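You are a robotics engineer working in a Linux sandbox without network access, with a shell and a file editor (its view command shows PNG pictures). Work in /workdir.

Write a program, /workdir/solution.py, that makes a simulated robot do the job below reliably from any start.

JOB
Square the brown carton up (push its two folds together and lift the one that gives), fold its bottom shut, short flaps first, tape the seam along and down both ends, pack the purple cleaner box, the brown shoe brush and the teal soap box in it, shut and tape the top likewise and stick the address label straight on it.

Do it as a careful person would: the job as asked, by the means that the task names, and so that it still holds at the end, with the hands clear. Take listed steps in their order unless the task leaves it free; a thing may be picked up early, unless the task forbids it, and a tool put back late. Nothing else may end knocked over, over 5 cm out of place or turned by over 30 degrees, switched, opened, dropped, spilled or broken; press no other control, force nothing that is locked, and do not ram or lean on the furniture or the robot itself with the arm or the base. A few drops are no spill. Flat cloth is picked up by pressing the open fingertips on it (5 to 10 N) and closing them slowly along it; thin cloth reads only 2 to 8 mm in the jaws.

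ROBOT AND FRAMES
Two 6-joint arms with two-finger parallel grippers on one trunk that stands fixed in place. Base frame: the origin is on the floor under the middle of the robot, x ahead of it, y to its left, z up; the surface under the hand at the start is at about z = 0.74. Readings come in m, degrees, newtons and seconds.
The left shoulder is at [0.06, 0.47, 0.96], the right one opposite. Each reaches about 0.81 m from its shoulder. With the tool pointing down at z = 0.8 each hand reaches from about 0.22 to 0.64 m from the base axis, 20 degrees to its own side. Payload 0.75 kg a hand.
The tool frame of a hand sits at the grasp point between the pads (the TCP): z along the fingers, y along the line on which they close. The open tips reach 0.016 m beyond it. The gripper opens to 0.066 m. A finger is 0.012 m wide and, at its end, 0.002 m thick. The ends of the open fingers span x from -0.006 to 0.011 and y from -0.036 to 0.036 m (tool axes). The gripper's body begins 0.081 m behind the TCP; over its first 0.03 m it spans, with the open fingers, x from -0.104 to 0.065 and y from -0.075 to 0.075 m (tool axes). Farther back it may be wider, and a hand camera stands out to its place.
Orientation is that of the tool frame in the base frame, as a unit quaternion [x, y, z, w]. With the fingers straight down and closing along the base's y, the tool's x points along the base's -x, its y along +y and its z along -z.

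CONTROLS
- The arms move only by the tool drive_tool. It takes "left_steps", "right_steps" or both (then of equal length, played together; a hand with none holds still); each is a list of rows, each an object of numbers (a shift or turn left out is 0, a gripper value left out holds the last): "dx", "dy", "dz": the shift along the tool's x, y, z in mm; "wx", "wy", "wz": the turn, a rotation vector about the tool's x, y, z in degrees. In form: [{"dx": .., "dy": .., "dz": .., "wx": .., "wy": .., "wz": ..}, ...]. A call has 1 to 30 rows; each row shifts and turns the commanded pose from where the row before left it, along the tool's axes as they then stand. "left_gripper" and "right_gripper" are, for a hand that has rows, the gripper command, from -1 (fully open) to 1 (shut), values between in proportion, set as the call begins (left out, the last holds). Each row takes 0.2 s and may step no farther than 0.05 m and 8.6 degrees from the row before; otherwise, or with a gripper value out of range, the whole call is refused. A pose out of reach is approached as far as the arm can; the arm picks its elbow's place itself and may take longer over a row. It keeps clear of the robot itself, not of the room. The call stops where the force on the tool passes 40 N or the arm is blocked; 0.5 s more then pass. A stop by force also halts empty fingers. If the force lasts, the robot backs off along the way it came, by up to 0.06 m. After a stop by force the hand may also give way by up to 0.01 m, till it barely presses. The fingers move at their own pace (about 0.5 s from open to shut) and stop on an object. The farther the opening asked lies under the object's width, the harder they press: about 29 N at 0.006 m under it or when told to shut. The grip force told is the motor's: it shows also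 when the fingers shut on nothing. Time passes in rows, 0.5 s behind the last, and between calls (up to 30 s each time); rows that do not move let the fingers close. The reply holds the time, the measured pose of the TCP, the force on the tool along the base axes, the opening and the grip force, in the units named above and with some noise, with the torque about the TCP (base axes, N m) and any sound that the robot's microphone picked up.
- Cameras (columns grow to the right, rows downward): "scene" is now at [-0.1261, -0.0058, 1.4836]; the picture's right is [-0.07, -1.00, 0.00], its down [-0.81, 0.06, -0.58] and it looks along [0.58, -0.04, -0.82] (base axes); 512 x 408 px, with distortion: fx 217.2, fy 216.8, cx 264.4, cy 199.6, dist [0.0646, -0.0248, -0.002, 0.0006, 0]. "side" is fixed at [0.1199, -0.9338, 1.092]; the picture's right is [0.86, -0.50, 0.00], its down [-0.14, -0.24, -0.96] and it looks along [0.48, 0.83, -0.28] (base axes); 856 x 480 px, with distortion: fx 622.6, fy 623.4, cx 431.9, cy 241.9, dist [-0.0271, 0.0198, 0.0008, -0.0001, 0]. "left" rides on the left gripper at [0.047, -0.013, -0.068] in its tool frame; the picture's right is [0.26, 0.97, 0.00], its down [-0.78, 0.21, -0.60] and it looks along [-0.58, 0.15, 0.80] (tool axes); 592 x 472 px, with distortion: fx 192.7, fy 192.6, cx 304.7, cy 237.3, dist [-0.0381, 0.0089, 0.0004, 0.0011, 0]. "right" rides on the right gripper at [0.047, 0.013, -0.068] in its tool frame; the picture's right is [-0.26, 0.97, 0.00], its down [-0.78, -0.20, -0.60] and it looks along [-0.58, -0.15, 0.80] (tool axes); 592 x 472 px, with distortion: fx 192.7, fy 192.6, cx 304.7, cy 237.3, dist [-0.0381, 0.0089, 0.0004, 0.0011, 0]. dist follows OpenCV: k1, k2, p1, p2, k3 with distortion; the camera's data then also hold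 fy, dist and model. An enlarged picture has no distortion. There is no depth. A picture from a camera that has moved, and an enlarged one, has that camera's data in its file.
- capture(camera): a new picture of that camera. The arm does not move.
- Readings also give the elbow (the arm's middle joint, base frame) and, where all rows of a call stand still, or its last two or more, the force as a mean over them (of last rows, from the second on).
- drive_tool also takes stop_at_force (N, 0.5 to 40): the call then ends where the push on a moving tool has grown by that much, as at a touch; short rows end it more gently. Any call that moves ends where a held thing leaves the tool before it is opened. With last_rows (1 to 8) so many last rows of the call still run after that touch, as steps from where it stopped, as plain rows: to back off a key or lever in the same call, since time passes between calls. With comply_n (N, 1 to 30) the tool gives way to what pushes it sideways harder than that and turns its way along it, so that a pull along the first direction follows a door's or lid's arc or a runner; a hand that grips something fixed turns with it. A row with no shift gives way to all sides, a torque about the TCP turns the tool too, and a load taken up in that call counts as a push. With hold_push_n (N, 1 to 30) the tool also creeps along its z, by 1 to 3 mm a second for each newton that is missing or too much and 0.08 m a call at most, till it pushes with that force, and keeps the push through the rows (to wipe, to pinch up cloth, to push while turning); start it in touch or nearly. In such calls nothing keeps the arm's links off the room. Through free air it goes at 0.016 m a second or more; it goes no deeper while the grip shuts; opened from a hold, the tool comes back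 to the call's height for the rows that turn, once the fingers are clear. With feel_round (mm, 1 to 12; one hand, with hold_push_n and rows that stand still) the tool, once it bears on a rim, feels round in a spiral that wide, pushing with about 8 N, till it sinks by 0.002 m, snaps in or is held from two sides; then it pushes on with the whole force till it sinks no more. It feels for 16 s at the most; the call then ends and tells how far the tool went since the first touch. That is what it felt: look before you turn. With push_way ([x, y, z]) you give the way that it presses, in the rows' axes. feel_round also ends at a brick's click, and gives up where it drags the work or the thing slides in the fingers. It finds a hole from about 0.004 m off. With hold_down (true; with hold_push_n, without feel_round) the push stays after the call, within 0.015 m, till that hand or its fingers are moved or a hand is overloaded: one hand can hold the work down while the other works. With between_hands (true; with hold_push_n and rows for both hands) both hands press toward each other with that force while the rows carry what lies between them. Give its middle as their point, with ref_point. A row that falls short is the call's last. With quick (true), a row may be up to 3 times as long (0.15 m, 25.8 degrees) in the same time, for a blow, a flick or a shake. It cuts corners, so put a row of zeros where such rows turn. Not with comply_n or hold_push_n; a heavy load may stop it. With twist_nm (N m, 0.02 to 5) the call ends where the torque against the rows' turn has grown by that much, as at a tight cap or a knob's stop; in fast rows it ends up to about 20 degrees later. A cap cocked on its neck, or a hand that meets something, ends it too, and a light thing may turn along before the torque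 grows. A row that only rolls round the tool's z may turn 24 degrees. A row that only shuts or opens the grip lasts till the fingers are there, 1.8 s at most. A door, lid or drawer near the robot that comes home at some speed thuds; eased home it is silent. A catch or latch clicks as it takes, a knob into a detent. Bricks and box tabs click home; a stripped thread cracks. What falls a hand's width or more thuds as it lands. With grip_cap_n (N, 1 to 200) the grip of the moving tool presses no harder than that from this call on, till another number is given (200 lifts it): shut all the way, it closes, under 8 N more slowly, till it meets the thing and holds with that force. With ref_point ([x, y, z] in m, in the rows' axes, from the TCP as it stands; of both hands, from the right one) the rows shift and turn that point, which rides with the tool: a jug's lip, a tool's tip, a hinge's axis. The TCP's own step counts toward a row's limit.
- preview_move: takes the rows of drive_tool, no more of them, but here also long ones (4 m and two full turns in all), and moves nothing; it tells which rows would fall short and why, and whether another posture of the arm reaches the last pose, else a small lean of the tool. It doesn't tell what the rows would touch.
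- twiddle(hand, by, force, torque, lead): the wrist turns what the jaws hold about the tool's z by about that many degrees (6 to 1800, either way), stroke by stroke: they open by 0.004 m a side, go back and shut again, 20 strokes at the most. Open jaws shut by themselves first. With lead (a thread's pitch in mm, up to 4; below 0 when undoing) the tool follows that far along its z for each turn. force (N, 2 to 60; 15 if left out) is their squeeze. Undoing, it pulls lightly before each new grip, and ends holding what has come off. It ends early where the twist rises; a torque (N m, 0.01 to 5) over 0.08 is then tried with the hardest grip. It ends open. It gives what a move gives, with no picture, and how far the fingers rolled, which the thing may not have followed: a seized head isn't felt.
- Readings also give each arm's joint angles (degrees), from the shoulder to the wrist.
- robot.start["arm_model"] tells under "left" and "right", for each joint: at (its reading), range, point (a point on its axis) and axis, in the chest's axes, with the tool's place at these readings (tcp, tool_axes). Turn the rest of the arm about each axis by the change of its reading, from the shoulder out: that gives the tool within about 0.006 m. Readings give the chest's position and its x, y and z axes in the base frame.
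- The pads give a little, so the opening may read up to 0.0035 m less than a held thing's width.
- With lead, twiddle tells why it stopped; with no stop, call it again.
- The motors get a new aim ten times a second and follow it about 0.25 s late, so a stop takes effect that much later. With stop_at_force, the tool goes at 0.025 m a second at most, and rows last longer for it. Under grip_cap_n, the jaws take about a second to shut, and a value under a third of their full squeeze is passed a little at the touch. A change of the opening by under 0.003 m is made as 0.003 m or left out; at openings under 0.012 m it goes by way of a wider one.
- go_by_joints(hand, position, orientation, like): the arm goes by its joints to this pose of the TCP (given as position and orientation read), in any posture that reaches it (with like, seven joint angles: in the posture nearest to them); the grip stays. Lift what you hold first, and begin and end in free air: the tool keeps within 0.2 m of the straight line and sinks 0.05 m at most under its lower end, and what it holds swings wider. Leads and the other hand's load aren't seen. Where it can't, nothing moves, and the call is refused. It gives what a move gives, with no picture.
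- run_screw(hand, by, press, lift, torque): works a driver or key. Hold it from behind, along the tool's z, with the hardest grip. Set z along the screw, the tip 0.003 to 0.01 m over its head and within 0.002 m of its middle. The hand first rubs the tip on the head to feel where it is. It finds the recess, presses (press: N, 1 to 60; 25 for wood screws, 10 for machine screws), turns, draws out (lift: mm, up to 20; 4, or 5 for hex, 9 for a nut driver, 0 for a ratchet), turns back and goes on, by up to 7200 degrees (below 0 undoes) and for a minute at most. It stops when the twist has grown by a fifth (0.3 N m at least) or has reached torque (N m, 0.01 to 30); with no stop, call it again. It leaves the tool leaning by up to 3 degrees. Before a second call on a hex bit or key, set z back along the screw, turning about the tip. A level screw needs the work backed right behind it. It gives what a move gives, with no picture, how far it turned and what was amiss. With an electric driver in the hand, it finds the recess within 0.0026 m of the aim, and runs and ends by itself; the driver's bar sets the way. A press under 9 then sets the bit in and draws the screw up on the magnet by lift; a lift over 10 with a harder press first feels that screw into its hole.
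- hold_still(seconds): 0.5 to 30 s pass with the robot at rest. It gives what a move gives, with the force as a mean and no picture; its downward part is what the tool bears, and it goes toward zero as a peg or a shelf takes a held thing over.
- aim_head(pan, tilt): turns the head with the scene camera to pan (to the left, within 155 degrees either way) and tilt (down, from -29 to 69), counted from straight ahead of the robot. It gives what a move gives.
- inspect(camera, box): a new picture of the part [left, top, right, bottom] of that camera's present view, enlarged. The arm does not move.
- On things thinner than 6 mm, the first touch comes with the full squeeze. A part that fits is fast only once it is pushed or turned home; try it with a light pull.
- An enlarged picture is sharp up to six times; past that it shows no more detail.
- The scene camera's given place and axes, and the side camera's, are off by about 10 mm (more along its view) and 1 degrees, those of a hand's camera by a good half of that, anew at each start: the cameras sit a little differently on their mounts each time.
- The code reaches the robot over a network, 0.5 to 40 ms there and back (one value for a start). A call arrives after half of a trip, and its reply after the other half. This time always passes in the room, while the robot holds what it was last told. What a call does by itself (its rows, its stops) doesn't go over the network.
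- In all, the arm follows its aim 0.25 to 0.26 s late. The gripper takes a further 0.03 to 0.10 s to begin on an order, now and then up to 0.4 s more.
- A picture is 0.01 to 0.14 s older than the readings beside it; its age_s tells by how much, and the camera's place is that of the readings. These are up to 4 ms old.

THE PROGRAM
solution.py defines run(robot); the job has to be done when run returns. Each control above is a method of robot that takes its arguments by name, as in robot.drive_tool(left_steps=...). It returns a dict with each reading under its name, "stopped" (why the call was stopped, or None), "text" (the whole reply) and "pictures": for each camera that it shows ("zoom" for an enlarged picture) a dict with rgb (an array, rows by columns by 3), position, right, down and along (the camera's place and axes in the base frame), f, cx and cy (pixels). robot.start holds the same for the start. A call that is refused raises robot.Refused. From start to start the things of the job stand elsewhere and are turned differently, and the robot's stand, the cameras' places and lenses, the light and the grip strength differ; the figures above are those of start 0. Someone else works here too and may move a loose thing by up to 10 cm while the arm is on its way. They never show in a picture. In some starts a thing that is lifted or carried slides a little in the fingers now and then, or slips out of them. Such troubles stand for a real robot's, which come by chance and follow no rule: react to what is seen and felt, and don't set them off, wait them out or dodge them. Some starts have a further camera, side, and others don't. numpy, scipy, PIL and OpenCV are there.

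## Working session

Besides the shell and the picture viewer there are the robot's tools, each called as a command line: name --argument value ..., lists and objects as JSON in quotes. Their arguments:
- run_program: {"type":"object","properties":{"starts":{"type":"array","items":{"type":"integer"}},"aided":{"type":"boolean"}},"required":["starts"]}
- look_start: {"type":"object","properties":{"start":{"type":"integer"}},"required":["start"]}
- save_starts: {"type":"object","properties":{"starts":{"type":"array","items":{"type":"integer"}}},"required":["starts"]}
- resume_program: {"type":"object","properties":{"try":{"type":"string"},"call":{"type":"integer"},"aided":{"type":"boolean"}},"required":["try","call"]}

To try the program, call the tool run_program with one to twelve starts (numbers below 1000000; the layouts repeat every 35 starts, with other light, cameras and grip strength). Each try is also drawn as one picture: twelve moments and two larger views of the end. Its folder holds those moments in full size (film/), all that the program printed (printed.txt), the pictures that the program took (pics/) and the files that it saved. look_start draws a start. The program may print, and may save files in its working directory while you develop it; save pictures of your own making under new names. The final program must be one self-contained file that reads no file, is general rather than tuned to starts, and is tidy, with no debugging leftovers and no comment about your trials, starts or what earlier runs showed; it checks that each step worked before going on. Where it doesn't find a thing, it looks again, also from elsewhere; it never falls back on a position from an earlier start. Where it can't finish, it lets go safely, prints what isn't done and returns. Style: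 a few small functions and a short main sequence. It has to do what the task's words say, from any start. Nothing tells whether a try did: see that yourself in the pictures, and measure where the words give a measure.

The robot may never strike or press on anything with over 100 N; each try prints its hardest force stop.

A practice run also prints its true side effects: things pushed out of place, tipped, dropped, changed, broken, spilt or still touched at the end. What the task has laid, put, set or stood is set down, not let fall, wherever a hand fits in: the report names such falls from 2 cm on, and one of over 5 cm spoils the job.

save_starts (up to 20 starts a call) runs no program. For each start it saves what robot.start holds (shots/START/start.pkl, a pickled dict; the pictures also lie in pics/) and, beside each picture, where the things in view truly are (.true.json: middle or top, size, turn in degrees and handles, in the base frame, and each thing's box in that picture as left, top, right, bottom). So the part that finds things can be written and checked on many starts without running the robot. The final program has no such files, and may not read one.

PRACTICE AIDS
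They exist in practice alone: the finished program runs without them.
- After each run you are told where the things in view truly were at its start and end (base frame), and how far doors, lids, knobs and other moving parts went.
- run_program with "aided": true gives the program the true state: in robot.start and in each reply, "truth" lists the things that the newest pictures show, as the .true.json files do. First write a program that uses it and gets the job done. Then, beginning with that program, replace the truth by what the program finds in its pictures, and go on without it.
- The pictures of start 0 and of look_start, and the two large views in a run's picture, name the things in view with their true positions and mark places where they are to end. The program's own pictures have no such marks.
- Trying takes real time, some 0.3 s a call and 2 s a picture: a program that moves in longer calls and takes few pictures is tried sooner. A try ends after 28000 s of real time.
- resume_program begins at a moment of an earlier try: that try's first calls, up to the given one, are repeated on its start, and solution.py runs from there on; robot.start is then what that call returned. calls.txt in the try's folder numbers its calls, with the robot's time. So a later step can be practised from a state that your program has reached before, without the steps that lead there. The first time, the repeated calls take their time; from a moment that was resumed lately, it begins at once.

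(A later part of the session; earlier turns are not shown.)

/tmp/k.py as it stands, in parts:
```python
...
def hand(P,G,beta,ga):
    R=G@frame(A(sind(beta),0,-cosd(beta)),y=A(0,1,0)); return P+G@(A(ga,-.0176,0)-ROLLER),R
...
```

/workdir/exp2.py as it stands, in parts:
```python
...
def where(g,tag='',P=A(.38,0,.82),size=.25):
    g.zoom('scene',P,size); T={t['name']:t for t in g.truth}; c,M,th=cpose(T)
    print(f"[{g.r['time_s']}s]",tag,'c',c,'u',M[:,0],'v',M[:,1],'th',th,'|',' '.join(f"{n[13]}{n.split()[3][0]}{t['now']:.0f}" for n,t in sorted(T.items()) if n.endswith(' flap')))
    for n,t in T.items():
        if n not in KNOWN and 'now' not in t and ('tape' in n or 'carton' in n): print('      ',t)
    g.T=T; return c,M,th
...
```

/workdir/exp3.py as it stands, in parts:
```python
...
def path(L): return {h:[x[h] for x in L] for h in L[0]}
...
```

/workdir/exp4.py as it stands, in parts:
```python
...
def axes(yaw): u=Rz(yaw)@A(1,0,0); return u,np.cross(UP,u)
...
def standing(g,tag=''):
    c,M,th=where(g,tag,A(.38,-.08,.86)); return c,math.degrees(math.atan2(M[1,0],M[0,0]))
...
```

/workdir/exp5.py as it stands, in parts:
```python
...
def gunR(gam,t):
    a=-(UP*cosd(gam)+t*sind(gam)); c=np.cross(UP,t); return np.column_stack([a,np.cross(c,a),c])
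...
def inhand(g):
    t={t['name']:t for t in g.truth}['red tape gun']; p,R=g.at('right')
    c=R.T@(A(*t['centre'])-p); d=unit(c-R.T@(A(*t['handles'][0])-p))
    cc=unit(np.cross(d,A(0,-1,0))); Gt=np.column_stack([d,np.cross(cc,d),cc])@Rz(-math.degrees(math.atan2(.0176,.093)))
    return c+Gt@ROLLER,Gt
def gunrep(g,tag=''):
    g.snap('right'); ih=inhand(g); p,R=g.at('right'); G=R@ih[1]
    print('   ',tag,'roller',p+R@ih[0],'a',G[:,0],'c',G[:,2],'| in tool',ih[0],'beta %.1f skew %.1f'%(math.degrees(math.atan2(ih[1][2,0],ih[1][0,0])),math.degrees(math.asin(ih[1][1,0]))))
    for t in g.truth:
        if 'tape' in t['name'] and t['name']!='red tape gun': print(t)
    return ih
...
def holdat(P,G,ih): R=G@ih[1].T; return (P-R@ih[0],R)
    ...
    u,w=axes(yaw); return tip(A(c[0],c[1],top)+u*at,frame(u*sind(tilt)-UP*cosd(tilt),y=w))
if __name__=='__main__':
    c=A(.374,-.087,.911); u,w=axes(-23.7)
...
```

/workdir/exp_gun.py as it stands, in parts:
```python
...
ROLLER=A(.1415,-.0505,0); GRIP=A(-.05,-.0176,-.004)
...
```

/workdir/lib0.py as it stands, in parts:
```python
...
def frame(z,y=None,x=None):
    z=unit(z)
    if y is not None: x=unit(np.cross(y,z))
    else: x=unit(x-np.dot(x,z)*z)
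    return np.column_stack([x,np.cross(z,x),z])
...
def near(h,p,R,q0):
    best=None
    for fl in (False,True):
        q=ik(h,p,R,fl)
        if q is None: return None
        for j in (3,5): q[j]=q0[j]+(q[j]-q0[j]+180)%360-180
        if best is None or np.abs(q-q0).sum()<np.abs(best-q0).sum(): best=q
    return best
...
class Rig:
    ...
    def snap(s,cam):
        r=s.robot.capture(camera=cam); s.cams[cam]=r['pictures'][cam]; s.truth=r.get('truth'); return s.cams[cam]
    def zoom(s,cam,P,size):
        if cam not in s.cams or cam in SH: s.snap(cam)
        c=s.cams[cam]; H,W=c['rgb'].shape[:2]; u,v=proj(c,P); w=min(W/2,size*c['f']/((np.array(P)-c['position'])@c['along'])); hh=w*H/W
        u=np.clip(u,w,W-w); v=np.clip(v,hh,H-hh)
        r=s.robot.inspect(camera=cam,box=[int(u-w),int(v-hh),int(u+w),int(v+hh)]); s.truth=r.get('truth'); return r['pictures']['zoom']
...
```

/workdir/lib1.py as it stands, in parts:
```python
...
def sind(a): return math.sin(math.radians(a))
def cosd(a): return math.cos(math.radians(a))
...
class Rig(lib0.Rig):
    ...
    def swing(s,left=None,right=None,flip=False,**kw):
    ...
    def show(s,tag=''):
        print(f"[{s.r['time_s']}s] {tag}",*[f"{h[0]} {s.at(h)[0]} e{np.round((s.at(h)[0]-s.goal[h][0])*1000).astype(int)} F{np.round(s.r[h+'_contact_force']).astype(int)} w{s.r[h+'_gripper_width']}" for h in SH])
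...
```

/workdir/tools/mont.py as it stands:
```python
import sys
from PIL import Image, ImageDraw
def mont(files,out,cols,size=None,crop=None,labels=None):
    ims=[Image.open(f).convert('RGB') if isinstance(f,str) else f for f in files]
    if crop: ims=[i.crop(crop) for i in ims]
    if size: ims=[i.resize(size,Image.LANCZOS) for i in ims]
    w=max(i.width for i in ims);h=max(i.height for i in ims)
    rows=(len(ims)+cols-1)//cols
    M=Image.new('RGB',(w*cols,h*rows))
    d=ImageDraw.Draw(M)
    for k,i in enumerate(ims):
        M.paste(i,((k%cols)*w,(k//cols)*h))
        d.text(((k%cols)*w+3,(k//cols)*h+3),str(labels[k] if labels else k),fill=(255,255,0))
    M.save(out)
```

resume_program --try "045_start5" --call 209 --aided true

```text
start 5: the program ran to its end; ended at 280 s after 26 calls; force stops 0; side effects: pk gun is still touched; picture: runs/047_start5/film.png
truly, at the start (base frame, m): brown carton middle [0.474, -0.001, 0.742], turned -88.0 degrees; purple cleaner box middle [0.288, 0.168, 0.761], turned -93.0 degrees; brown carton inside top [0.434, -0.002, 0.818], turned -88.0 degrees; brown shoe brush middle [0.436, 0.203, 0.756], turned -80.0 degrees; teal soap box middle [0.297, 0.042, 0.754], turned -168.0 degrees; address label middle [0.595, 0.175, 0.815], turned -94.0 degrees; brown carton front bottom flap middle [0.39, -0.003, 0.742], turned to 0.0 degrees (shut 90.0, open 0.0); brown carton back bottom flap middle [0.394, -0.153, 0.751], turned to 0.0 degrees (shut 90.0, open 0.0); brown carton left bottom flap middle [0.393, 0.032, 0.748], turned to 0.0 degrees (shut 90.0, open 0.0); brown carton left wall middle [0.473, 0.034, 0.748], turned to 2.0 degrees (shut 90.0, open 0.0); brown carton back wall middle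 [0.478, -0.151, 0.751], turned to 178.0 degrees (shut 90.0, open 0.0); label feeder middle [0.633, 0.172, 0.777], turned -94.0 degrees; brown carton left top flap middle [0.553, 0.036, 0.748], turned to 0.0 degrees (shut 90.0, open 0.0); brown carton front top flap middle [0.557, 0.001, 0.742], turned to 0.0 degrees (shut 90.0, open 0.0); brown carton back top flap middle [0.561, -0.149, 0.751], turned to 0.0 degrees (shut 90.0, open 0.0); folded teal t-shirt middle [0.428, 0.513, 0.771], turned -89.0 degrees
truly, at the end (base frame, m): brown carton middle [0.341, -0.162, 0.861], turned -29.0 degrees; purple cleaner box middle [0.309, 0.352, 0.761], turned 179.0 degrees; brown carton inside top [0.378, -0.095, 0.901], turned -29.0 degrees; brown shoe brush middle [0.449, 0.349, 0.756], turned 1.0 degrees; teal soap box middle [0.568, 0.348, 0.754], turned -179.0 degrees; address label middle [0.595, 0.175, 0.815], turned -94.0 degrees; red tape gun middle [0.213, -0.008, 1.049], turned -29.0 degrees; brown carton back bottom flap middle [0.393, -0.059, 0.907], turned to 90.4 degrees (shut 90.0, open 0.0); brown carton back wall middle [0.412, -0.025, 0.861], turned to 88.3 degrees (shut 90.0, open 0.0); brown carton left bottom flap middle [0.312, -0.057, 0.9], turned to 95.3 degrees (shut 90.0, open 0.0); brown carton left wall middle [0.279, -0.04, 0.861], turned to 91.7 degrees (shut 90.0, open 0.0); brown carton front bottom flap middle [0.36, -0.129, 0.907], turned to 90.5 degrees (shut 90.0, open 0.0); brown carton right bottom flap middle [0.441, -0.131, 0.899], turned to 96.1 degrees (shut 90.0, open 0.0); brown carton back top flap middle [0.411, -0.026, 0.778], turned to 0.8 degrees (shut 90.0, open 0.0); brown carton right wall middle [0.474, -0.148, 0.861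], turned to 91.7 degrees (shut 90.0, open 0.0); brown carton left top flap middle [0.279, -0.04, 0.782], turned to 0.0 degrees (shut 90.0, open 0.0)
truly, parts that move: brown carton front bottom flap turns from 90 (shut) to 0 (open) degrees: 0 at the start, 0 to 90.6 on the way, 90.5 at the end; brown carton back bottom flap turns from 90 (shut) to 0 (open) degrees: 0 at the start, 0 to 90.5 on the way, 90.4 at the end; brown carton left bottom flap turns from 90 (shut) to 0 (open) degrees: 0 at the start, 0 to 95.3 on the way, 95.3 at the end; brown carton left wall turns from 90 (shut) to 0 (open) degrees: 2 at the start, 2 to 91.8 on the way, 91.7 at the end; brown carton back wall turns from 90 (shut) to 0 (open) degrees: 178 at the start, 88.2 to 178 on the way, 88.3 at the end; brown carton left top flap turns from 90 (shut) to 0 (open) degrees: 0 at the start, 0 to 0 on the way, 0 at the end; brown carton front top flap turns from 90 (shut) to 0 (open) degrees: 0 at the start, 0 to 3.9 on the way, 1.2 at the end; brown carton back top flap turns from 90 (shut) to 0 (open) degrees: 0 at the start, -1.9 to 0.9 on the way, 0.8 at the end
state from /workdir/runs/045_start5/rig.pkl
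[247.5s] start c [ 0.376 -0.093  0.861] u [ 0.875 -0.485 -0.002] v [-0.001  0.002 -1.   ] th 91.8 | bb90 bt1 fb90 lb95 lt0 rb96
     roller [ 0.398 -0.112  1.066] a [ 0.006 -0.026 -1.   ] c [-0.488 -0.873  0.019] | in tool [0.185 0.048 0.087] beta 26.3 skew 4.7
held [-0.001 -0.    -0.   ] 0.0217
[257.8s]   roller u 0.149 w 0.005 z -0.051 skew 5.0 c [ 0.375 -0.097  0.861] u [ 0.876 -0.482 -0.001] v [-0.     0.002 -1.   ] th 91.8 | bb90 bt-2 fb90 lb95 lt0 rb96
wall [ 0.006 -0.008  0.001] 0.0227
[260.6s]   roller u 0.126 w 0.003 z -0.058 skew -0.7 c [ 0.375 -0.097  0.861] u [ 0.875 -0.484 -0.001] v [-0.     0.001 -1.   ] th 91.8 | bb90 bt-2 fb90 lb95 lt0 rb96
   ! ['heard: rip']
rim [ 0.004 -0.006 -0.001] 0.0227
[263.1s]   roller u 0.126 w 0.002 z -0.015 skew -1.3 c [ 0.375 -0.097  0.861] u [ 0.875 -0.484 -0.001] v [-0.     0.001 -1.   ] th 91.8 | bb90 bt-2 fb90 lb95 lt0 rb96
   ! ['heard: rip, rip']
top [-0.002 -0.003  0.019] 0.0217
[270.4s]   roller u 0.068 w 0.002 z 0.011 skew 4.4 c [ 0.375 -0.097  0.861] u [ 0.876 -0.483 -0.001] v [-0.001  0.    -1.   ] th 91.7 | bb90 bt-2 fb90 ft4 lb95 lt0 rb96
   ! ['heard: rip, rip, rip']
end [-0.004 -0.002  0.021] 0.0217
[277.3s]   roller u -0.108 w 0.002 z 0.012 skew 4.2 c [ 0.374 -0.094  0.863] u [ 0.875 -0.484  0.018] v [ 0.016 -0.008 -1.   ] th 91.7 | bb90 bt-0 fb91 ft2 lb95 lt0 rb96
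leant [-0.004 -0.002 -0.001] 0.0217
[279.7s]   roller u -0.108 w -0.005 z 0.011 skew 3.5 c [ 0.377 -0.094  0.861] u [ 0.875 -0.485 -0.001] v [ 0.     0.002 -1.   ] th 91.7 | bb90 bt1 fb90 lb95 lt0 rb96
HALT IK left way 0 row 2/4 None [ 0.408 -0.099  0.971]
```

```bash
cd /workdir; tail -3 runs/047*/calls.txt; cat >> exp5.py <<'E'
def steady(c,yaw,top,at,tilt=45,az=-80):
    u,w=axes(yaw); d=axes(az)[0]; return tip(A(c[0],c[1],top)+u*at,frame(d*sind(tilt)-UP*cosd(tilt),x=-d))
E
cat > solution.py <<'E'
import sys
sys.path.insert(0,'/workdir')
from exp5 import *
@guard
def run(robot):
    g=Rig(robot); c,yaw=standing(g,'start'); u,w=axes(yaw); c[2]=.909; ih=gunrep(g)
    H=lambda a,z,gam:holdat(c+u*a+UP*z,gunR(gam,-u),ih)
    def see(t,P=c):
        print(t,g.at('right')[0]-g.goal['right'][0],g.r['right_gripper_width']); g.snap('right'); p,R=g.at('right'); i=inhand(g); r=p+R@i[0]-c; cc,_=standing(g,'  roller u %.3f w %.3f z %.3f skew %.1f'%(r@u,r@w,r[2],math.degrees(math.asin(i[1][1,0]))))
    S=lambda at,z:steady(c,yaw,.909+z,at)
    g.go(left=[(S(.02,.06)[0]+w*.1,S(0,0)[1]),S(.02,.05)]); g.go(left=S(.02,-.02),mm=8)
    g.go(right=[H(-.125,.012,55),H(-.135,-.004,55),H(-.13,-.014,55),H(-.108,-.014,55)],mm=5); see('over')
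    g.go(right=H(-.108,-.05,55),mm=6); see('down')
    g.go(right=H(-.135,-.07,55),mm=6); see('span')
    g.go(right=H(-.135,-.07,30),deg=4); see('30')
    g.go(right=H(-.15,-.07,10),deg=4); see('10')
    g.go(right=H(-.18,-.03,10),mm=6); see('away')
    g.go(right=H(-.18,.09,10),mm=6); see('up')
    g.go(right=(g.goal['right'][0]+A(.1,-.25,0),None),left=[S(.02,.05),(S(.02,.06)[0]+w*.15,None)]); g.zoom('scene',c-UP*.03,.17)
E
```

```text
233 279.7 s drive_tool
234 279.7 s capture
235 279.8 s inspect
```

resume_program --try "047_start5" --call 235 --aided true

```text
start 5: the program ran to its end; ended at 307 s after 28 calls; force stops 0; side effects: pk gun is still touched; picture: runs/048_start5/film.png
truly, at the start (base frame, m): brown carton middle [0.474, -0.001, 0.742], turned -88.0 degrees; purple cleaner box middle [0.288, 0.168, 0.761], turned -93.0 degrees; brown carton inside top [0.434, -0.002, 0.818], turned -88.0 degrees; brown shoe brush middle [0.436, 0.203, 0.756], turned -80.0 degrees; teal soap box middle [0.297, 0.042, 0.754], turned -168.0 degrees; address label middle [0.595, 0.175, 0.815], turned -94.0 degrees; brown carton front bottom flap middle [0.39, -0.003, 0.742], turned to 0.0 degrees (shut 90.0, open 0.0); brown carton back bottom flap middle [0.394, -0.153, 0.751], turned to 0.0 degrees (shut 90.0, open 0.0); brown carton left bottom flap middle [0.393, 0.032, 0.748], turned to 0.0 degrees (shut 90.0, open 0.0); brown carton left wall middle [0.473, 0.034, 0.748], turned to 2.0 degrees (shut 90.0, open 0.0); brown carton back wall middle [0.478, -0.151, 0.751], turned to 178.0 degrees (shut 90.0, open 0.0); label feeder middle [0.633, 0.172, 0.777], turned -94.0 degrees; brown carton left top flap middle [0.553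, 0.036, 0.748], turned to 0.0 degrees (shut 90.0, open 0.0); brown carton front top flap middle [0.557, 0.001, 0.742], turned to 0.0 degrees (shut 90.0, open 0.0); brown carton back top flap middle [0.561, -0.149, 0.751], turned to 0.0 degrees (shut 90.0, open 0.0); folded teal t-shirt middle [0.428, 0.513, 0.771], turned -89.0 degrees
truly, at the end (base frame, m): brown carton middle [0.349, -0.165, 0.861], turned -29.0 degrees; purple cleaner box middle [0.309, 0.352, 0.761], turned 179.0 degrees; brown carton inside top [0.386, -0.098, 0.901], turned -29.0 degrees; brown shoe brush middle [0.449, 0.349, 0.756], turned 1.0 degrees; teal soap box middle [0.568, 0.348, 0.754], turned -179.0 degrees; address label middle [0.595, 0.175, 0.815], turned -94.0 degrees; red tape gun middle [0.335, -0.271, 1.142], turned -36.0 degrees; brown carton back bottom flap middle [0.4, -0.061, 0.907], turned to 90.4 degrees (shut 90.0, open 0.0); brown carton back wall middle [0.418, -0.028, 0.861], turned to 88.3 degrees (shut 90.0, open 0.0); brown carton right bottom flap middle [0.448, -0.133, 0.899], turned to 96.2 degrees (shut 90.0, open 0.0); brown carton left bottom flap middle [0.319, -0.06, 0.899], turned to 95.7 degrees (shut 90.0, open 0.0); brown carton front bottom flap middle [0.367, -0.131, 0.907], turned to 90.5 degrees (shut 90.0, open 0.0); brown carton right wall middle [0.482, -0.15, 0.861], turned to 91.7 degrees (shut 90.0, open 0.0); brown carton back top flap middle [0.418, -0.029, 0.778], turned to 1.0 degrees (shut 90.0, open 0.0); brown carton left wall middle [0.285, -0.043, 0.861], turned to 91.7 degrees (shut 90.0, open 0.0); brown carton left top flap middle [0.285, -0.043, 0.782], turned to 0.0 degrees (shut 90.0, open 0.0)
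truly, parts that move: brown carton front bottom flap turns from 90 (shut) to 0 (open) degrees: 0 at the start, 0 to 90.6 on the way, 90.5 at the end; brown carton back bottom flap turns from 90 (shut) to 0 (open) degrees: 0 at the start, 0 to 90.7 on the way, 90.4 at the end; brown carton left bottom flap turns from 90 (shut) to 0 (open) degrees: 0 at the start, 0 to 100.3 on the way, 95.7 at the end; brown carton left wall turns from 90 (shut) to 0 (open) degrees: 2 at the start, 2 to 91.8 on the way, 91.7 at the end; brown carton back wall turns from 90 (shut) to 0 (open) degrees: 178 at the start, 88.2 to 178 on the way, 88.3 at the end; brown carton left top flap turns from 90 (shut) to 0 (open) degrees: 0 at the start, 0 to 0 on the way, 0 at the end; brown carton front top flap turns from 90 (shut) to 0 (open) degrees: 0 at the start, 0 to 4.1 on the way, 0.9 at the end; brown carton back top flap turns from 90 (shut) to 0 (open) degrees: 0 at the start, -2.1 to 1.1 on the way, 1 at the end
state from /workdir/runs/047_start5/rig.pkl
[279.9s] start c [ 0.383 -0.096  0.861] u [ 0.879 -0.477 -0.001] v [-0.001  0.002 -1.   ] th 91.7 | bb91 bt1 fb91 lb98 lt0 rb96
     roller [ 0.284 -0.045  0.92 ] a [ 0.676 -0.369 -0.638] c [-0.483 -0.876 -0.005] | in tool [0.189 0.041 0.088] beta 26.1 skew 3.9
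over [-0.01   0.001 -0.003] 0.022
[289.2s]   roller u -0.127 w 0.001 z -0.027 skew 5.3 c [ 0.384 -0.097  0.861] u [ 0.879 -0.477  0.   ] v [ 0. -0. -1.] th 91.7 | bb90 bt1 fb90 ft1 lb96 rb96
down [-0.009  0.    -0.002] 0.022
[291.2s]   roller u -0.127 w 0.000 z -0.063 skew 5.8 c [ 0.384 -0.097  0.861] u [ 0.879 -0.477  0.   ] v [ 0. -0. -1.] th 91.7 | bb90 bt1 fb90 ft1 lb96 rb96
span [-0.002 -0.001 -0.002] 0.022
[293.3s]   roller u -0.143 w -0.001 z -0.078 skew 5.3 c [ 0.384 -0.097  0.861] u [ 0.879 -0.477  0.   ] v [ 0. -0. -1.] th 91.7 | bb90 bt1 fb90 ft1 lb96 rb96
30 [-0.007 -0.001 -0.002] 0.022
[295.3s]   roller u -0.148 w -0.001 z -0.073 skew 5.4 c [ 0.384 -0.097  0.861] u [ 0.879 -0.477  0.   ] v [ 0. -0. -1.] th 91.7 | bb90 bt1 fb90 ft1 lb96 rb96
10 [-0.019  0.004  0.007] 0.022
[296.9s]   roller u -0.183 w -0.004 z -0.061 skew 5.7 c [ 0.383 -0.096  0.861] u [ 0.879 -0.477 -0.001] v [-0.001  0.001 -1.   ] th 91.7 | bb90 bt1 fb90 ft1 lb96 lt0 rb96
away [-0.005 -0.001  0.   ] 0.0224
[299.5s]   roller u -0.193 w -0.009 z -0.029 skew 6.7 c [ 0.383 -0.096  0.861] u [ 0.879 -0.477 -0.001] v [-0.001  0.001 -1.   ] th 91.7 | bb90 bt1 fb90 ft1 lb96 lt0 rb96
   ! ['heard: snap']
up [-0.008 -0.     0.   ] 0.0224
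[304.1s]   roller u -0.198 w -0.015 z 0.089 skew 6.7 c [ 0.383 -0.096  0.861] u [ 0.879 -0.477 -0.001] v [-0.001  0.001 -1.   ] th 91.7 | bb90 bt1 fb90 ft1 lb96 lt0 rb96
```

```bash
cd /workdir; python - <<'E'
import sys,glob; sys.path.insert(0,'tools')
from mont import mont
from PIL import Image
f=sorted(glob.glob('runs/048_start5/pics/*zoom.png'))[-8:]
ims=[Image.open(x).convert('RGB') for x in f]
ims=[ims[i] for i in(1,2,4,5,6,7)]
mont(ims,'view/m1.png',3)
E
```

```text
(no output)
```

View /workdir/view/m1.png

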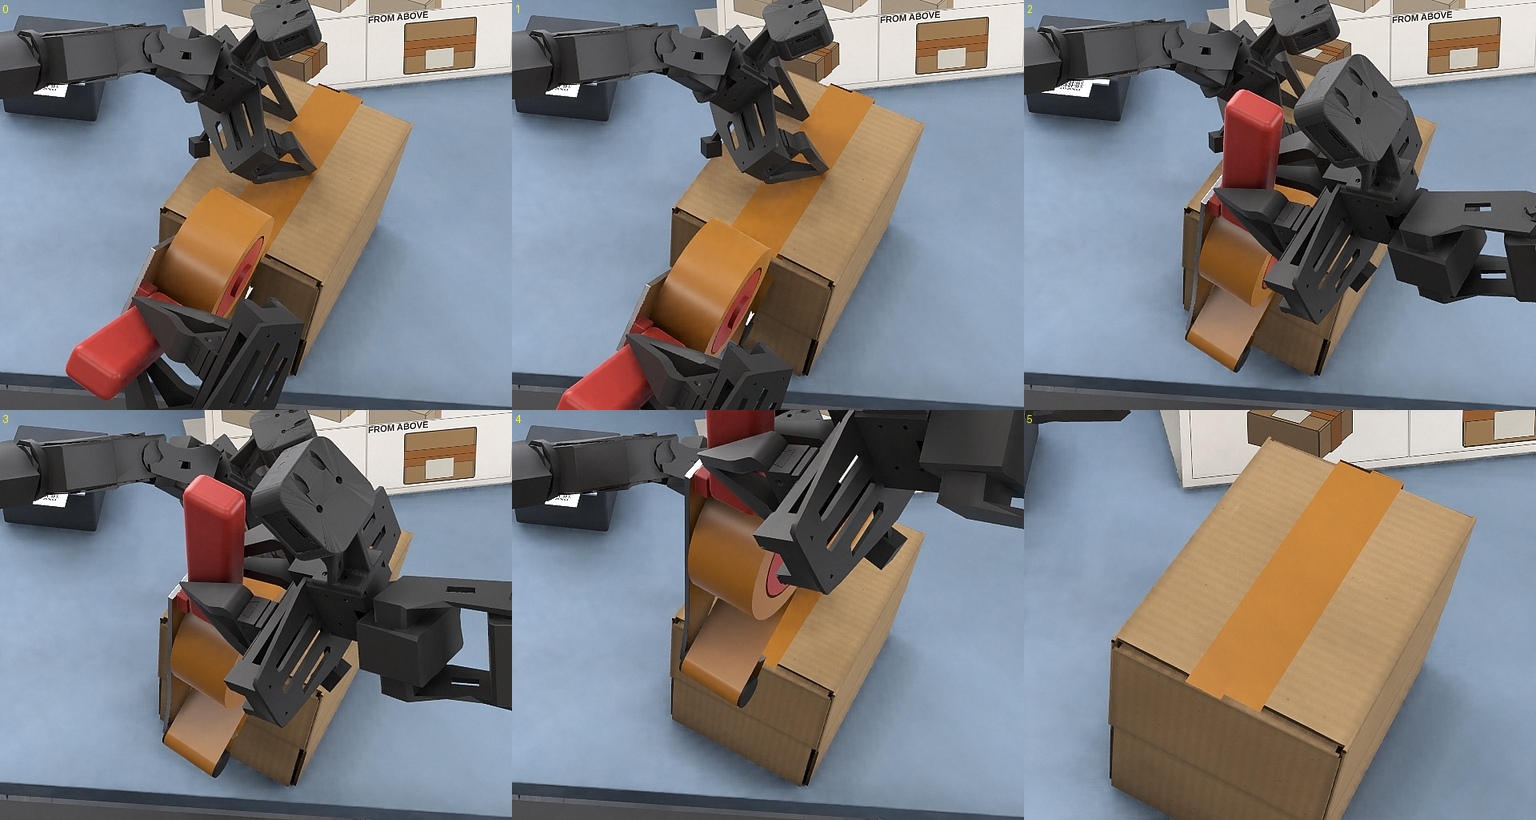

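```bash
cd /workdir
cat > solution.py <<'E'
import sys
sys.path.insert(0,'/workdir')
from exp5 import *
@guard
def run(robot):
    g=Rig(robot); c,yaw=standing(g,'start'); u,w=axes(yaw); c[2]=.909; ih=gunrep(g)
    H=lambda a,z,gam:holdat(c+u*a+UP*z,gunR(gam,-u),ih)
    def see(t,P=c):
        g.snap('right'); p,R=g.at('right'); i=inhand(g); r=p+R@i[0]-c; print(t,g.at('right')[0]-g.goal['right'][0],g.r['right_gripper_width'],'  roller u %.3f w %.3f z %.3f skew %.1f'%(r@u,r@w,r[2],math.degrees(math.asin(i[1][1,0])))); g.zoom('scene',c-u*.114-UP*.03,.08)
    S=lambda at,z:steady(c,yaw,.909+z,at)
    g.go(left=[(S(.02,.06)[0]+w*.1,S(0,0)[1]),S(.02,.05)]); g.go(left=S(.02,-.025),mm=8)
    g.go(right=[H(-.125,.016,55),H(-.135,.004,55),H(-.13,-.004,55),H(-.108,-.004,55)],mm=5); see('over')
    g.go(right=H(-.098,-.004,55),mm=6); see('deep')
    g.go(right=H(-.098,-.004,65),deg=4); see('65')
    g.go(right=H(-.098,-.004,75),deg=4); see('75')
    g.go(right=H(-.098,-.04,75),mm=6); see('down'); standing(g)
E
```

```text
(no output)
```

resume_program --try "047_start5" --call 235 --aided true

```text
start 5: the program ran to its end; ended at 295 s after 21 calls; force stops 0; side effects: pk carton front bottom is still touched; pk gun is still touched; picture: runs/049_start5/film.png
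truly, at the start (base frame, m): brown carton middle [0.474, -0.001, 0.742], turned -88.0 degrees; purple cleaner box middle [0.288, 0.168, 0.761], turned -93.0 degrees; brown carton inside top [0.434, -0.002, 0.818], turned -88.0 degrees; brown shoe brush middle [0.436, 0.203, 0.756], turned -80.0 degrees; teal soap box middle [0.297, 0.042, 0.754], turned -168.0 degrees; address label middle [0.595, 0.175, 0.815], turned -94.0 degrees; brown carton front bottom flap middle [0.39, -0.003, 0.742], turned to 0.0 degrees (shut 90.0, open 0.0); brown carton back bottom flap middle [0.394, -0.153, 0.751], turned to 0.0 degrees (shut 90.0, open 0.0); brown carton left bottom flap middle [0.393, 0.032, 0.748], turned to 0.0 degrees (shut 90.0, open 0.0); brown carton left wall middle [0.473, 0.034, 0.748], turned to 2.0 degrees (shut 90.0, open 0.0); brown carton back wall middle [0.478, -0.151, 0.751], turned to 178.0 degrees (shut 90.0, open 0.0); label feeder middle [0.633, 0.172, 0.777], turned -94.0 degrees; brown carton left top flap middle [0.553, 0.036, 0.748], turned to 0.0 degrees (shut 90.0, open 0.0); brown carton front top flap middle [0.557, 0.001, 0.742], turned to 0.0 degrees (shut 90.0, open 0.0); brown carton back top flap middle [0.561, -0.149, 0.751], turned to 0.0 degrees (shut 90.0, open 0.0); folded teal t-shirt middle [0.428, 0.513, 0.771], turned -89.0 degrees
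truly, at the end (base frame, m): brown carton middle [0.353, -0.167, 0.861], turned -30.0 degrees; purple cleaner box middle [0.309, 0.352, 0.761], turned 179.0 degrees; brown carton inside top [0.391, -0.101, 0.901], turned -30.0 degrees; brown shoe brush middle [0.449, 0.349, 0.756], turned 1.0 degrees; teal soap box middle [0.568, 0.348, 0.754], turned -179.0 degrees; address label middle [0.595, 0.175, 0.815], turned -94.0 degrees; brown carton back bottom flap middle [0.406, -0.065, 0.907], turned to 90.5 degrees (shut 90.0, open 0.0); brown carton front bottom flap middle [0.372, -0.134, 0.907], turned to 90.5 degrees (shut 90.0, open 0.0); brown carton right bottom flap middle [0.453, -0.137, 0.899], turned to 96.2 degrees (shut 90.0, open 0.0); brown carton left bottom flap middle [0.326, -0.062, 0.899], turned to 95.7 degrees (shut 90.0, open 0.0); red tape gun middle [0.179, 0.009, 0.942], turned -27.0 degrees; brown carton back wall middle [0.425, -0.032, 0.861], turned to 88.3 degrees (shut 90.0, open 0.0); brown carton right wall middle [0.487, -0.155, 0.861], turned to 91.7 degrees (shut 90.0, open 0.0); brown carton left wall middle [0.292, -0.044, 0.861], turned to 91.7 degrees (shut 90.0, open 0.0); brown carton back top flap middle [0.425, -0.032, 0.778], turned to 0.9 degrees (shut 90.0, open 0.0); brown carton front top flap middle [0.354, -0.167, 0.778], turned to 0.9 degrees (shut 90.0, open 0.0)
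truly, parts that move: brown carton front bottom flap turns from 90 (shut) to 0 (open) degrees: 0 at the start, 0 to 90.6 on the way, 90.5 at the end; brown carton back bottom flap turns from 90 (shut) to 0 (open) degrees: 0 at the start, 0 to 90.6 on the way, 90.5 at the end; brown carton left bottom flap turns from 90 (shut) to 0 (open) degrees: 0 at the start, 0 to 97.8 on the way, 95.7 at the end; brown carton left wall turns from 90 (shut) to 0 (open) degrees: 2 at the start, 2 to 91.7 on the way, 91.7 at the end; brown carton back wall turns from 90 (shut) to 0 (open) degrees: 178 at the start, 88.3 to 178 on the way, 88.3 at the end; brown carton left top flap turns from 90 (shut) to 0 (open) degrees: 0 at the start, 0 to 0 on the way, 0 at the end; brown carton front top flap turns from 90 (shut) to 0 (open) degrees: 0 at the start, 0 to 0.9 on the way, 0.9 at the end; brown carton back top flap turns from 90 (shut) to 0 (open) degrees: 0 at the start, 0 to 1.1 on the way, 0.9 at the end
state from /workdir/runs/047_start5/rig.pkl
[279.9s] start c [ 0.383 -0.096  0.861] u [ 0.879 -0.477 -0.001] v [-0.001  0.002 -1.   ] th 91.7 | bb91 bt1 fb91 lb98 lt0 rb96
     roller [ 0.284 -0.045  0.92 ] a [ 0.676 -0.369 -0.638] c [-0.483 -0.876 -0.005] | in tool [0.189 0.041 0.088] beta 26.1 skew 3.9
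over [-0.01   0.001 -0.003] 0.022   roller u -0.127 w 0.001 z -0.017 skew 5.4
deep [-0.011  0.001 -0.003] 0.0227   roller u -0.126 w -0.002 z -0.024 skew 7.9
   ! ['heard: rip']
65 [-0.011  0.    -0.   ] 0.0231   roller u -0.128 w -0.003 z -0.031 skew 10.3
75 [-0.009  0.001 -0.001] 0.0231   roller u -0.121 w -0.003 z -0.034 skew 10.0
down [-0.009 -0.    -0.002] 0.0231   roller u -0.120 w -0.003 z -0.070 skew 10.5
[294.5s]  c [ 0.389 -0.099  0.861] u [ 0.868 -0.496  0.   ] v [ 0.  0. -1.] th 91.7 | bb90 bt1 fb90 ft1 lb96 rb96
```

```bash
cd /workdir; tail -1 runs/049*/calls.txt; cat > solution.py <<'E'
import sys
sys.path.insert(0,'/workdir')
from exp5 import *
@guard
def run(robot):
    g=Rig(robot); c,yaw=standing(g,'start'); u,w=axes(yaw); c[2]=.909; ih=gunrep(g)
    p,R=g.goal['right']
    g.go(right=(p-u*.04,R),mm=8); g.zoom('scene',c-u*.114-UP*.03,.08)
    ih=gunrep(g); H=lambda a,z,gam:holdat(c+u*a+UP*z,gunR(gam,-u),ih)
    for a,z,gam in((-.145,-.07,55),(-.155,-.07,35),(-.18,-.06,15),(-.19,-.03,15),(-.2,0,15),(-.2,.03,15),(-.2,.06,15),(-.2,.1,15)):
        g.go(right=H(a,z,gam),mm=8); print(a,z,gam)
    S=lambda at,z:steady(c,yaw,.909+z,at)
    g.go(right=(g.goal['right'][0]+A(.1,-.25,0),None),left=[S(.02,.05),(S(.02,.06)[0]+w*.15,None)]); g.zoom('scene',c-UP*.03,.17); g.zoom('scene',c-u*.114-UP*.03,.08)
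E
```

```text
256 294.6 s inspect
```

resume_program --try "049_start5" --call 256 --aided true

```text
start 5: the program ran to its end; ended at 313 s after 17 calls; force stops 0; side effects: pk gun is still touched; picture: runs/050_start5/film.png
truly, at the start (base frame, m): brown carton middle [0.474, -0.001, 0.742], turned -88.0 degrees; purple cleaner box middle [0.288, 0.168, 0.761], turned -93.0 degrees; brown carton inside top [0.434, -0.002, 0.818], turned -88.0 degrees; brown shoe brush middle [0.436, 0.203, 0.756], turned -80.0 degrees; teal soap box middle [0.297, 0.042, 0.754], turned -168.0 degrees; address label middle [0.595, 0.175, 0.815], turned -94.0 degrees; brown carton front bottom flap middle [0.39, -0.003, 0.742], turned to 0.0 degrees (shut 90.0, open 0.0); brown carton back bottom flap middle [0.394, -0.153, 0.751], turned to 0.0 degrees (shut 90.0, open 0.0); brown carton left bottom flap middle [0.393, 0.032, 0.748], turned to 0.0 degrees (shut 90.0, open 0.0); brown carton left wall middle [0.473, 0.034, 0.748], turned to 2.0 degrees (shut 90.0, open 0.0); brown carton back wall middle [0.478, -0.151, 0.751], turned to 178.0 degrees (shut 90.0, open 0.0); label feeder middle [0.633, 0.172, 0.777], turned -94.0 degrees; brown carton left top flap middle [0.553, 0.036, 0.748], turned to 0.0 degrees (shut 90.0, open 0.0); brown carton front top flap middle [0.557, 0.001, 0.742], turned to 0.0 degrees (shut 90.0, open 0.0); brown carton back top flap middle [0.561, -0.149, 0.751], turned to 0.0 degrees (shut 90.0, open 0.0); folded teal t-shirt middle [0.428, 0.513, 0.771], turned -89.0 degrees
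truly, at the end (base frame, m): brown carton middle [0.353, -0.167, 0.861], turned -30.0 degrees; purple cleaner box middle [0.309, 0.352, 0.761], turned 179.0 degrees; brown carton inside top [0.391, -0.101, 0.901], turned -30.0 degrees; brown shoe brush middle [0.449, 0.349, 0.756], turned 1.0 degrees; teal soap box middle [0.568, 0.348, 0.754], turned -179.0 degrees; address label middle [0.595, 0.175, 0.815], turned -94.0 degrees; red tape gun middle [0.318, -0.257, 1.151], turned -31.0 degrees; brown carton back bottom flap middle [0.406, -0.065, 0.907], turned to 90.3 degrees (shut 90.0, open 0.0); brown carton back wall middle [0.425, -0.032, 0.861], turned to 88.3 degrees (shut 90.0, open 0.0); brown carton right bottom flap middle [0.453, -0.137, 0.899], turned to 96.2 degrees (shut 90.0, open 0.0); brown carton left bottom flap middle [0.326, -0.062, 0.899], turned to 95.7 degrees (shut 90.0, open 0.0); brown carton front bottom flap middle [0.372, -0.134, 0.907], turned to 90.5 degrees (shut 90.0, open 0.0); brown carton right wall middle [0.487, -0.155, 0.861], turned to 91.7 degrees (shut 90.0, open 0.0); brown carton back top flap middle [0.425, -0.032, 0.778], turned to 0.9 degrees (shut 90.0, open 0.0); brown carton left wall middle [0.292, -0.044, 0.861], turned to 91.7 degrees (shut 90.0, open 0.0); brown carton left top flap middle [0.292, -0.044, 0.782], turned to 0.0 degrees (shut 90.0, open 0.0)
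truly, parts that move: brown carton front bottom flap turns from 90 (shut) to 0 (open) degrees: 0 at the start, 0 to 90.6 on the way, 90.5 at the end; brown carton back bottom flap turns from 90 (shut) to 0 (open) degrees: 0 at the start, 0 to 90.6 on the way, 90.3 at the end; brown carton left bottom flap turns from 90 (shut) to 0 (open) degrees: 0 at the start, 0 to 97.8 on the way, 95.7 at the end; brown carton left wall turns from 90 (shut) to 0 (open) degrees: 2 at the start, 2 to 91.7 on the way, 91.7 at the end; brown carton back wall turns from 90 (shut) to 0 (open) degrees: 178 at the start, 88.3 to 178 on the way, 88.3 at the end; brown carton left top flap turns from 90 (shut) to 0 (open) degrees: 0 at the start, 0 to 0 on the way, 0 at the end; brown carton front top flap turns from 90 (shut) to 0 (open) degrees: 0 at the start, 0 to 0.9 on the way, 0.9 at the end; brown carton back top flap turns from 90 (shut) to 0 (open) degrees: 0 at the start, 0 to 1.1 on the way, 0.9 at the end
state from /workdir/runs/049_start5/rig.pkl
[294.6s] start c [ 0.389 -0.099  0.861] u [ 0.868 -0.496  0.   ] v [ 0.  0. -1.] th 91.7 | bb90 bt1 fb90 ft1 lb96 rb96
     roller [ 0.276 -0.042  0.839] a [ 0.81  -0.432 -0.398] c [-0.475 -0.88  -0.012] | in tool [0.185 0.064 0.082] beta 25.1 skew 10.5
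     roller [ 0.248 -0.031  0.843] a [ 0.801 -0.465 -0.378] c [-0.502 -0.865 -0.001] | in tool [0.186 0.064 0.08 ] beta 24.4 skew 10.3
-0.145 -0.07 55
-0.155 -0.07 35
-0.18 -0.06 15
-0.19 -0.03 15
-0.2 0 15
   ! ['heard: snap']
-0.2 0.03 15
-0.2 0.06 15
-0.2 0.1 15
```

```bash
cd /workdir; python - <<'E'
import sys,glob; sys.path.insert(0,'tools')
from mont import mont
from PIL import Image
f=sorted(glob.glob('runs/049_start5/pics/*zoom.png'))[-6:-1]+sorted(glob.glob('runs/050_start5/pics/*zoom.png'))[-3:]
ims=[Image.open(x).convert('RGB') for x in f]
ims=[ims[i] for i in(0,1,2,4,6,7)]
mont(ims,'view/m1.png',3)
E
```

```text
(no output)
```

View /workdir/view/m1.png

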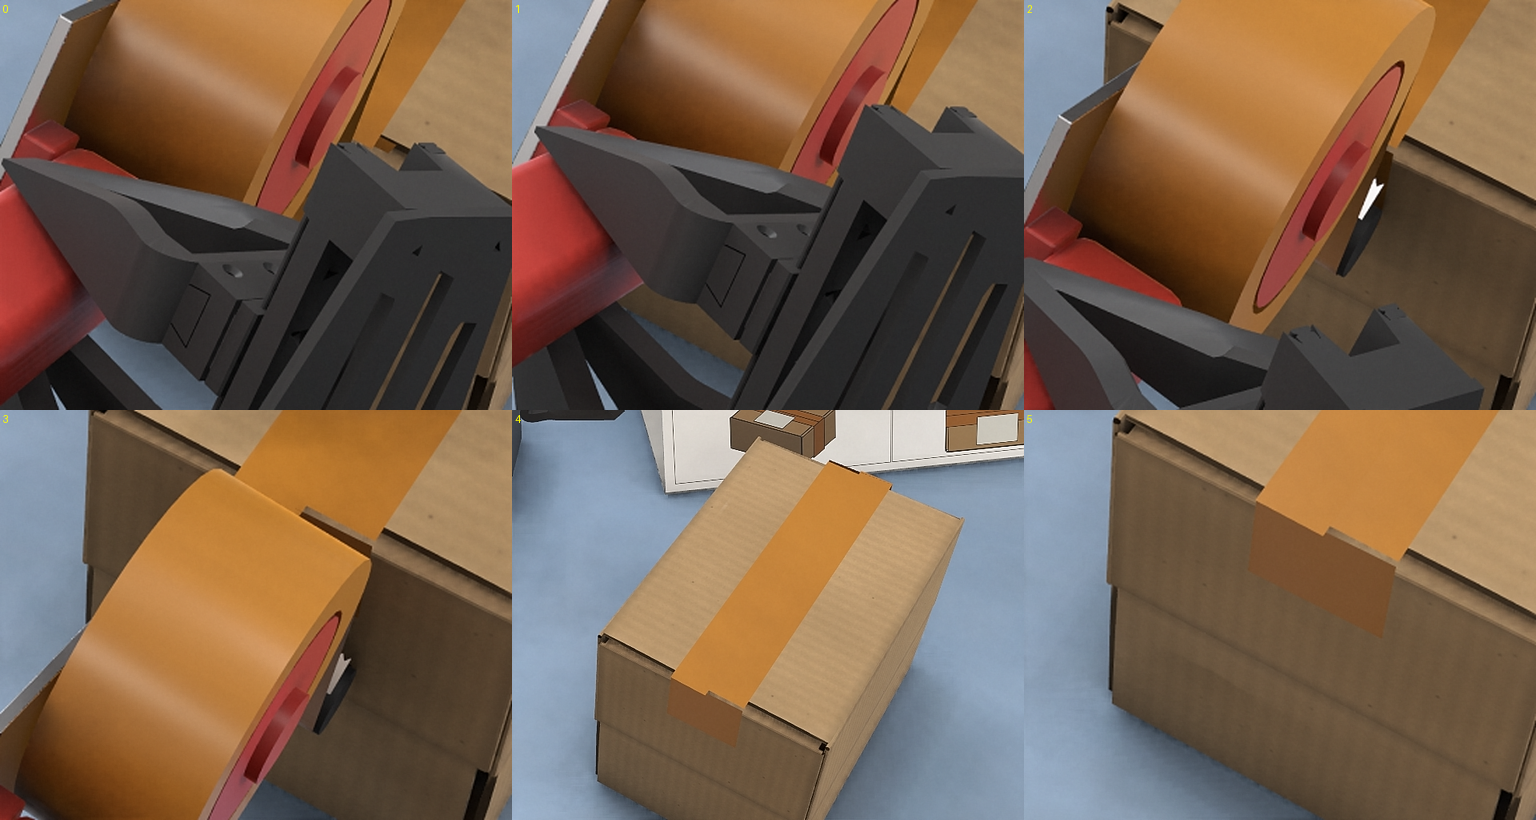

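```bash
cd /workdir; tail -1 runs/050*/calls.txt
cat > exp6.py <<'E'
from exp5 import *
def putgun(g,c,yaw,ih):
    G=Rz(yaw); P=A(*c)+G@ROLLER; p,R=holdat(P,G,ih)
    g.swing(right=(p+UP*.16,R)); g.go(right=(p+UP*.03,R),settle=1); gunrep(g,'above'); g.go(right=(p-UP*.006,R),mm=5); gunrep(g,'down'); g.show()
    g.go(rg=gap(.055),wait=2); g.go(right=(p-R[:,2]*.12,R),mm=20); g.snap('right'); print([t for t in g.truth if t['name']=='red tape gun'])
def spit(c,yaw,phi,half,lean=24,v=.012):
    """both hands on the long walls; phi = turn of the box about its cross axis (0 bottom-up, 180 upright)"""
    u,w=axes(yaw); T=rv(w*phi); uu,n=T@u,T@UP; t=lean*cosd(phi)
    return {h:tip(c+s*w*half-n*v,frame(-s*w*cosd(t)-n*sind(t),x=n)) for h,s in(('left',1),('right',-1))}
if __name__=='__main__':
    for sg in(1,-1):
      for h in SH:
        q=None; print(sg,h)
        for k in np.linspace(0,1,7):
            P=spit(A(.39,-.099+.06*k,.861+.07*sind(180*k)-.07*k),-30+10*k,sg*180*k,.079)[h]
            q=[ik(h,*P,f) for f in(0,1)] if q is None else [near(h,*P,x) for x in q]; print(np.round(q[0]),np.round(q[1]))
E
python exp6.py
```

```text
273 313.1 s inspect
1 left
[35. 62. 49. 69. 77. 72.] [  35.   62.   49. -111.  -77. -108.]
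[ 34.  68.  37.  71.  91. 106.] [  34.   68.   37. -109.  -91.  -74.]
[ 32.  65.  49.  82.  92. 127.] [ 32.  65.  49. -98. -92. -53.]
[ 31.  55.  72.  94.  85. 142.] [ 31.  55.  72. -86. -85. -38.]
[ 31.  47.  89.  99.  73. 163.] [ 31.  47.  89. -81. -73. -17.]
[ 32.  45.  92.  92.  63. 195.] [ 32.  45.  92. -88. -63.  15.]
[ 30.  52.  81.  78.  66. 231.] [  30.   52.   81. -102.  -66.   51.]
1 right
[ 34.  18. 146. 150.  52.   8.] [  34.   18.  146.  -30.  -52. -172.]
[ 28.  19. 142. 129.  59.  47.] [  28.   19.  142.  -51.  -59. -133.]
[ 28.  25. 141. 132.  74.  71.] [  28.   25.  141.  -48.  -74. -109.]
[ 36.  29. 143. 150.  83.  94.] [ 36.  29. 143. -30. -83. -86.]
[ 44.  27. 144. 167.  75. 121.] [ 44.  27. 144. -13. -75. -59.]
[ 44.  25. 141. 164.  58. 152.] [ 44.  25. 141. -16. -58. -28.]
[ 36.  33. 132. 141.  54. 191.] [ 36.  33. 132. -39. -54.  11.]
-1 left
[35. 62. 49. 69. 77. 72.] [  35.   62.   49. -111.  -77. -108.]
[34. 52. 71. 83. 67. 30.] [  34.   52.   71.  -97.  -67. -150.]
[32. 53. 74. 95. 73. -7.] [  32.   53.   74.  -85.  -73. -187.]
[ 31.  60.  63.  93.  85. -33.] [  31.   60.   63.  -87.  -85. -213.]
[ 30.  64.  52.  83.  91. -56.] [  30.   64.   52.  -97.  -91. -236.]
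[ 30.  59.  61.  73.  83. -87.] [  30.   59.   61. -107.  -83. -267.]
[  30.   52.   81.   78.   66. -129.] [  30.   52.   81. -102.  -66. -309.]
-1 right
[ 34.  18. 146. 150.  52.   8.] [  34.   18.  146.  -30.  -52. -172.]
[ 42.  17. 148. 169.  57. -29.] [  42.   17.  148.  -11.  -57. -209.]
[ 40.  24. 147. 166.  75. -58.] [  40.   24.  147.  -14.  -75. -238.]
[ 31.  30. 141. 145.  82. -84.] [  31.   30.  141.  -35.  -82. -264.]
[  26.   30.  133.  126.   74. -106.] [  26.   30.  133.  -54.  -74. -286.]
[  28.   29.  130.  121.   60. -130.] [  28.   29.  130.  -59.  -60. -310.]
[  36.   33.  132.  141.   54. -169.] [  36.   33.  132.  -39.  -54. -349.]
```

```bash
cd /workdir; cat >> exp6.py <<'E'
def spit(c,yaw,phi,half,lean=24,v=.008,off=15):
    u,w=axes(yaw); n=rv(-w*(phi-off))@UP; m=rv(-w*phi)@UP; t=lean*cosd(phi)
    return {h:tip(c+s*w*half-m*v,frame(-s*w*cosd(t)-n*sind(t),x=n)) for h,s in(('left',1),('right',-1))}
def flip(g,c,yaw,to,yaw2,pre=.012):
    half=.079+.003
    g.swing(**spit(c+UP*.1,yaw,0,half+.04),lg_=-1,rg=-1); g.go(**spit(c,yaw,0,half+.02),settle=1); where(g,'pre')
    g.go(**spit(c,yaw,0,half-pre),mm=5); g.show('squeezed'); where(g,'squeezed')
    end=A(*to,Z+.048); L=[]
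    for k in np.linspace(0,1,13):
        p=c+(end-c)*k; p[2]=Z+np.interp(k,[0,.15,.35,.55,.8,1],[.145,.185,.185,.16,.15,.09])
        L.append(spit(p,yaw+(yaw2-yaw)*k,180*k,half-pre))
    for i,j in((0,1),(1,5),(5,9),(9,13)): g.go(**path(L[i:j]),mm=20); g.show(j); where(g,j)
    g.go(**spit(end+UP*.012,yaw2,180,half-pre),mm=15); g.go(**spit(end-UP*.002,yaw2,180,half-pre),mm=4); g.show('down'); where(g,'down')
    g.go(**path([spit(end,yaw2,180,half+.02),spit(end+UP*.14,yaw2,180,half+.05)]),mm=20); where(g,'free')
E
cat > solution.py <<'E'
import sys
sys.path.insert(0,'/workdir')
from exp6 import *
@guard
def run(robot):
    g=Rig(robot); c,yaw=standing(g,'start'); ih=gunrep(g)
    putgun(g,(.424,-.369,.769),-7,ih)
    flip(g,c,yaw,(.38,-.03),-20)
E
```

```text
(no output)
```

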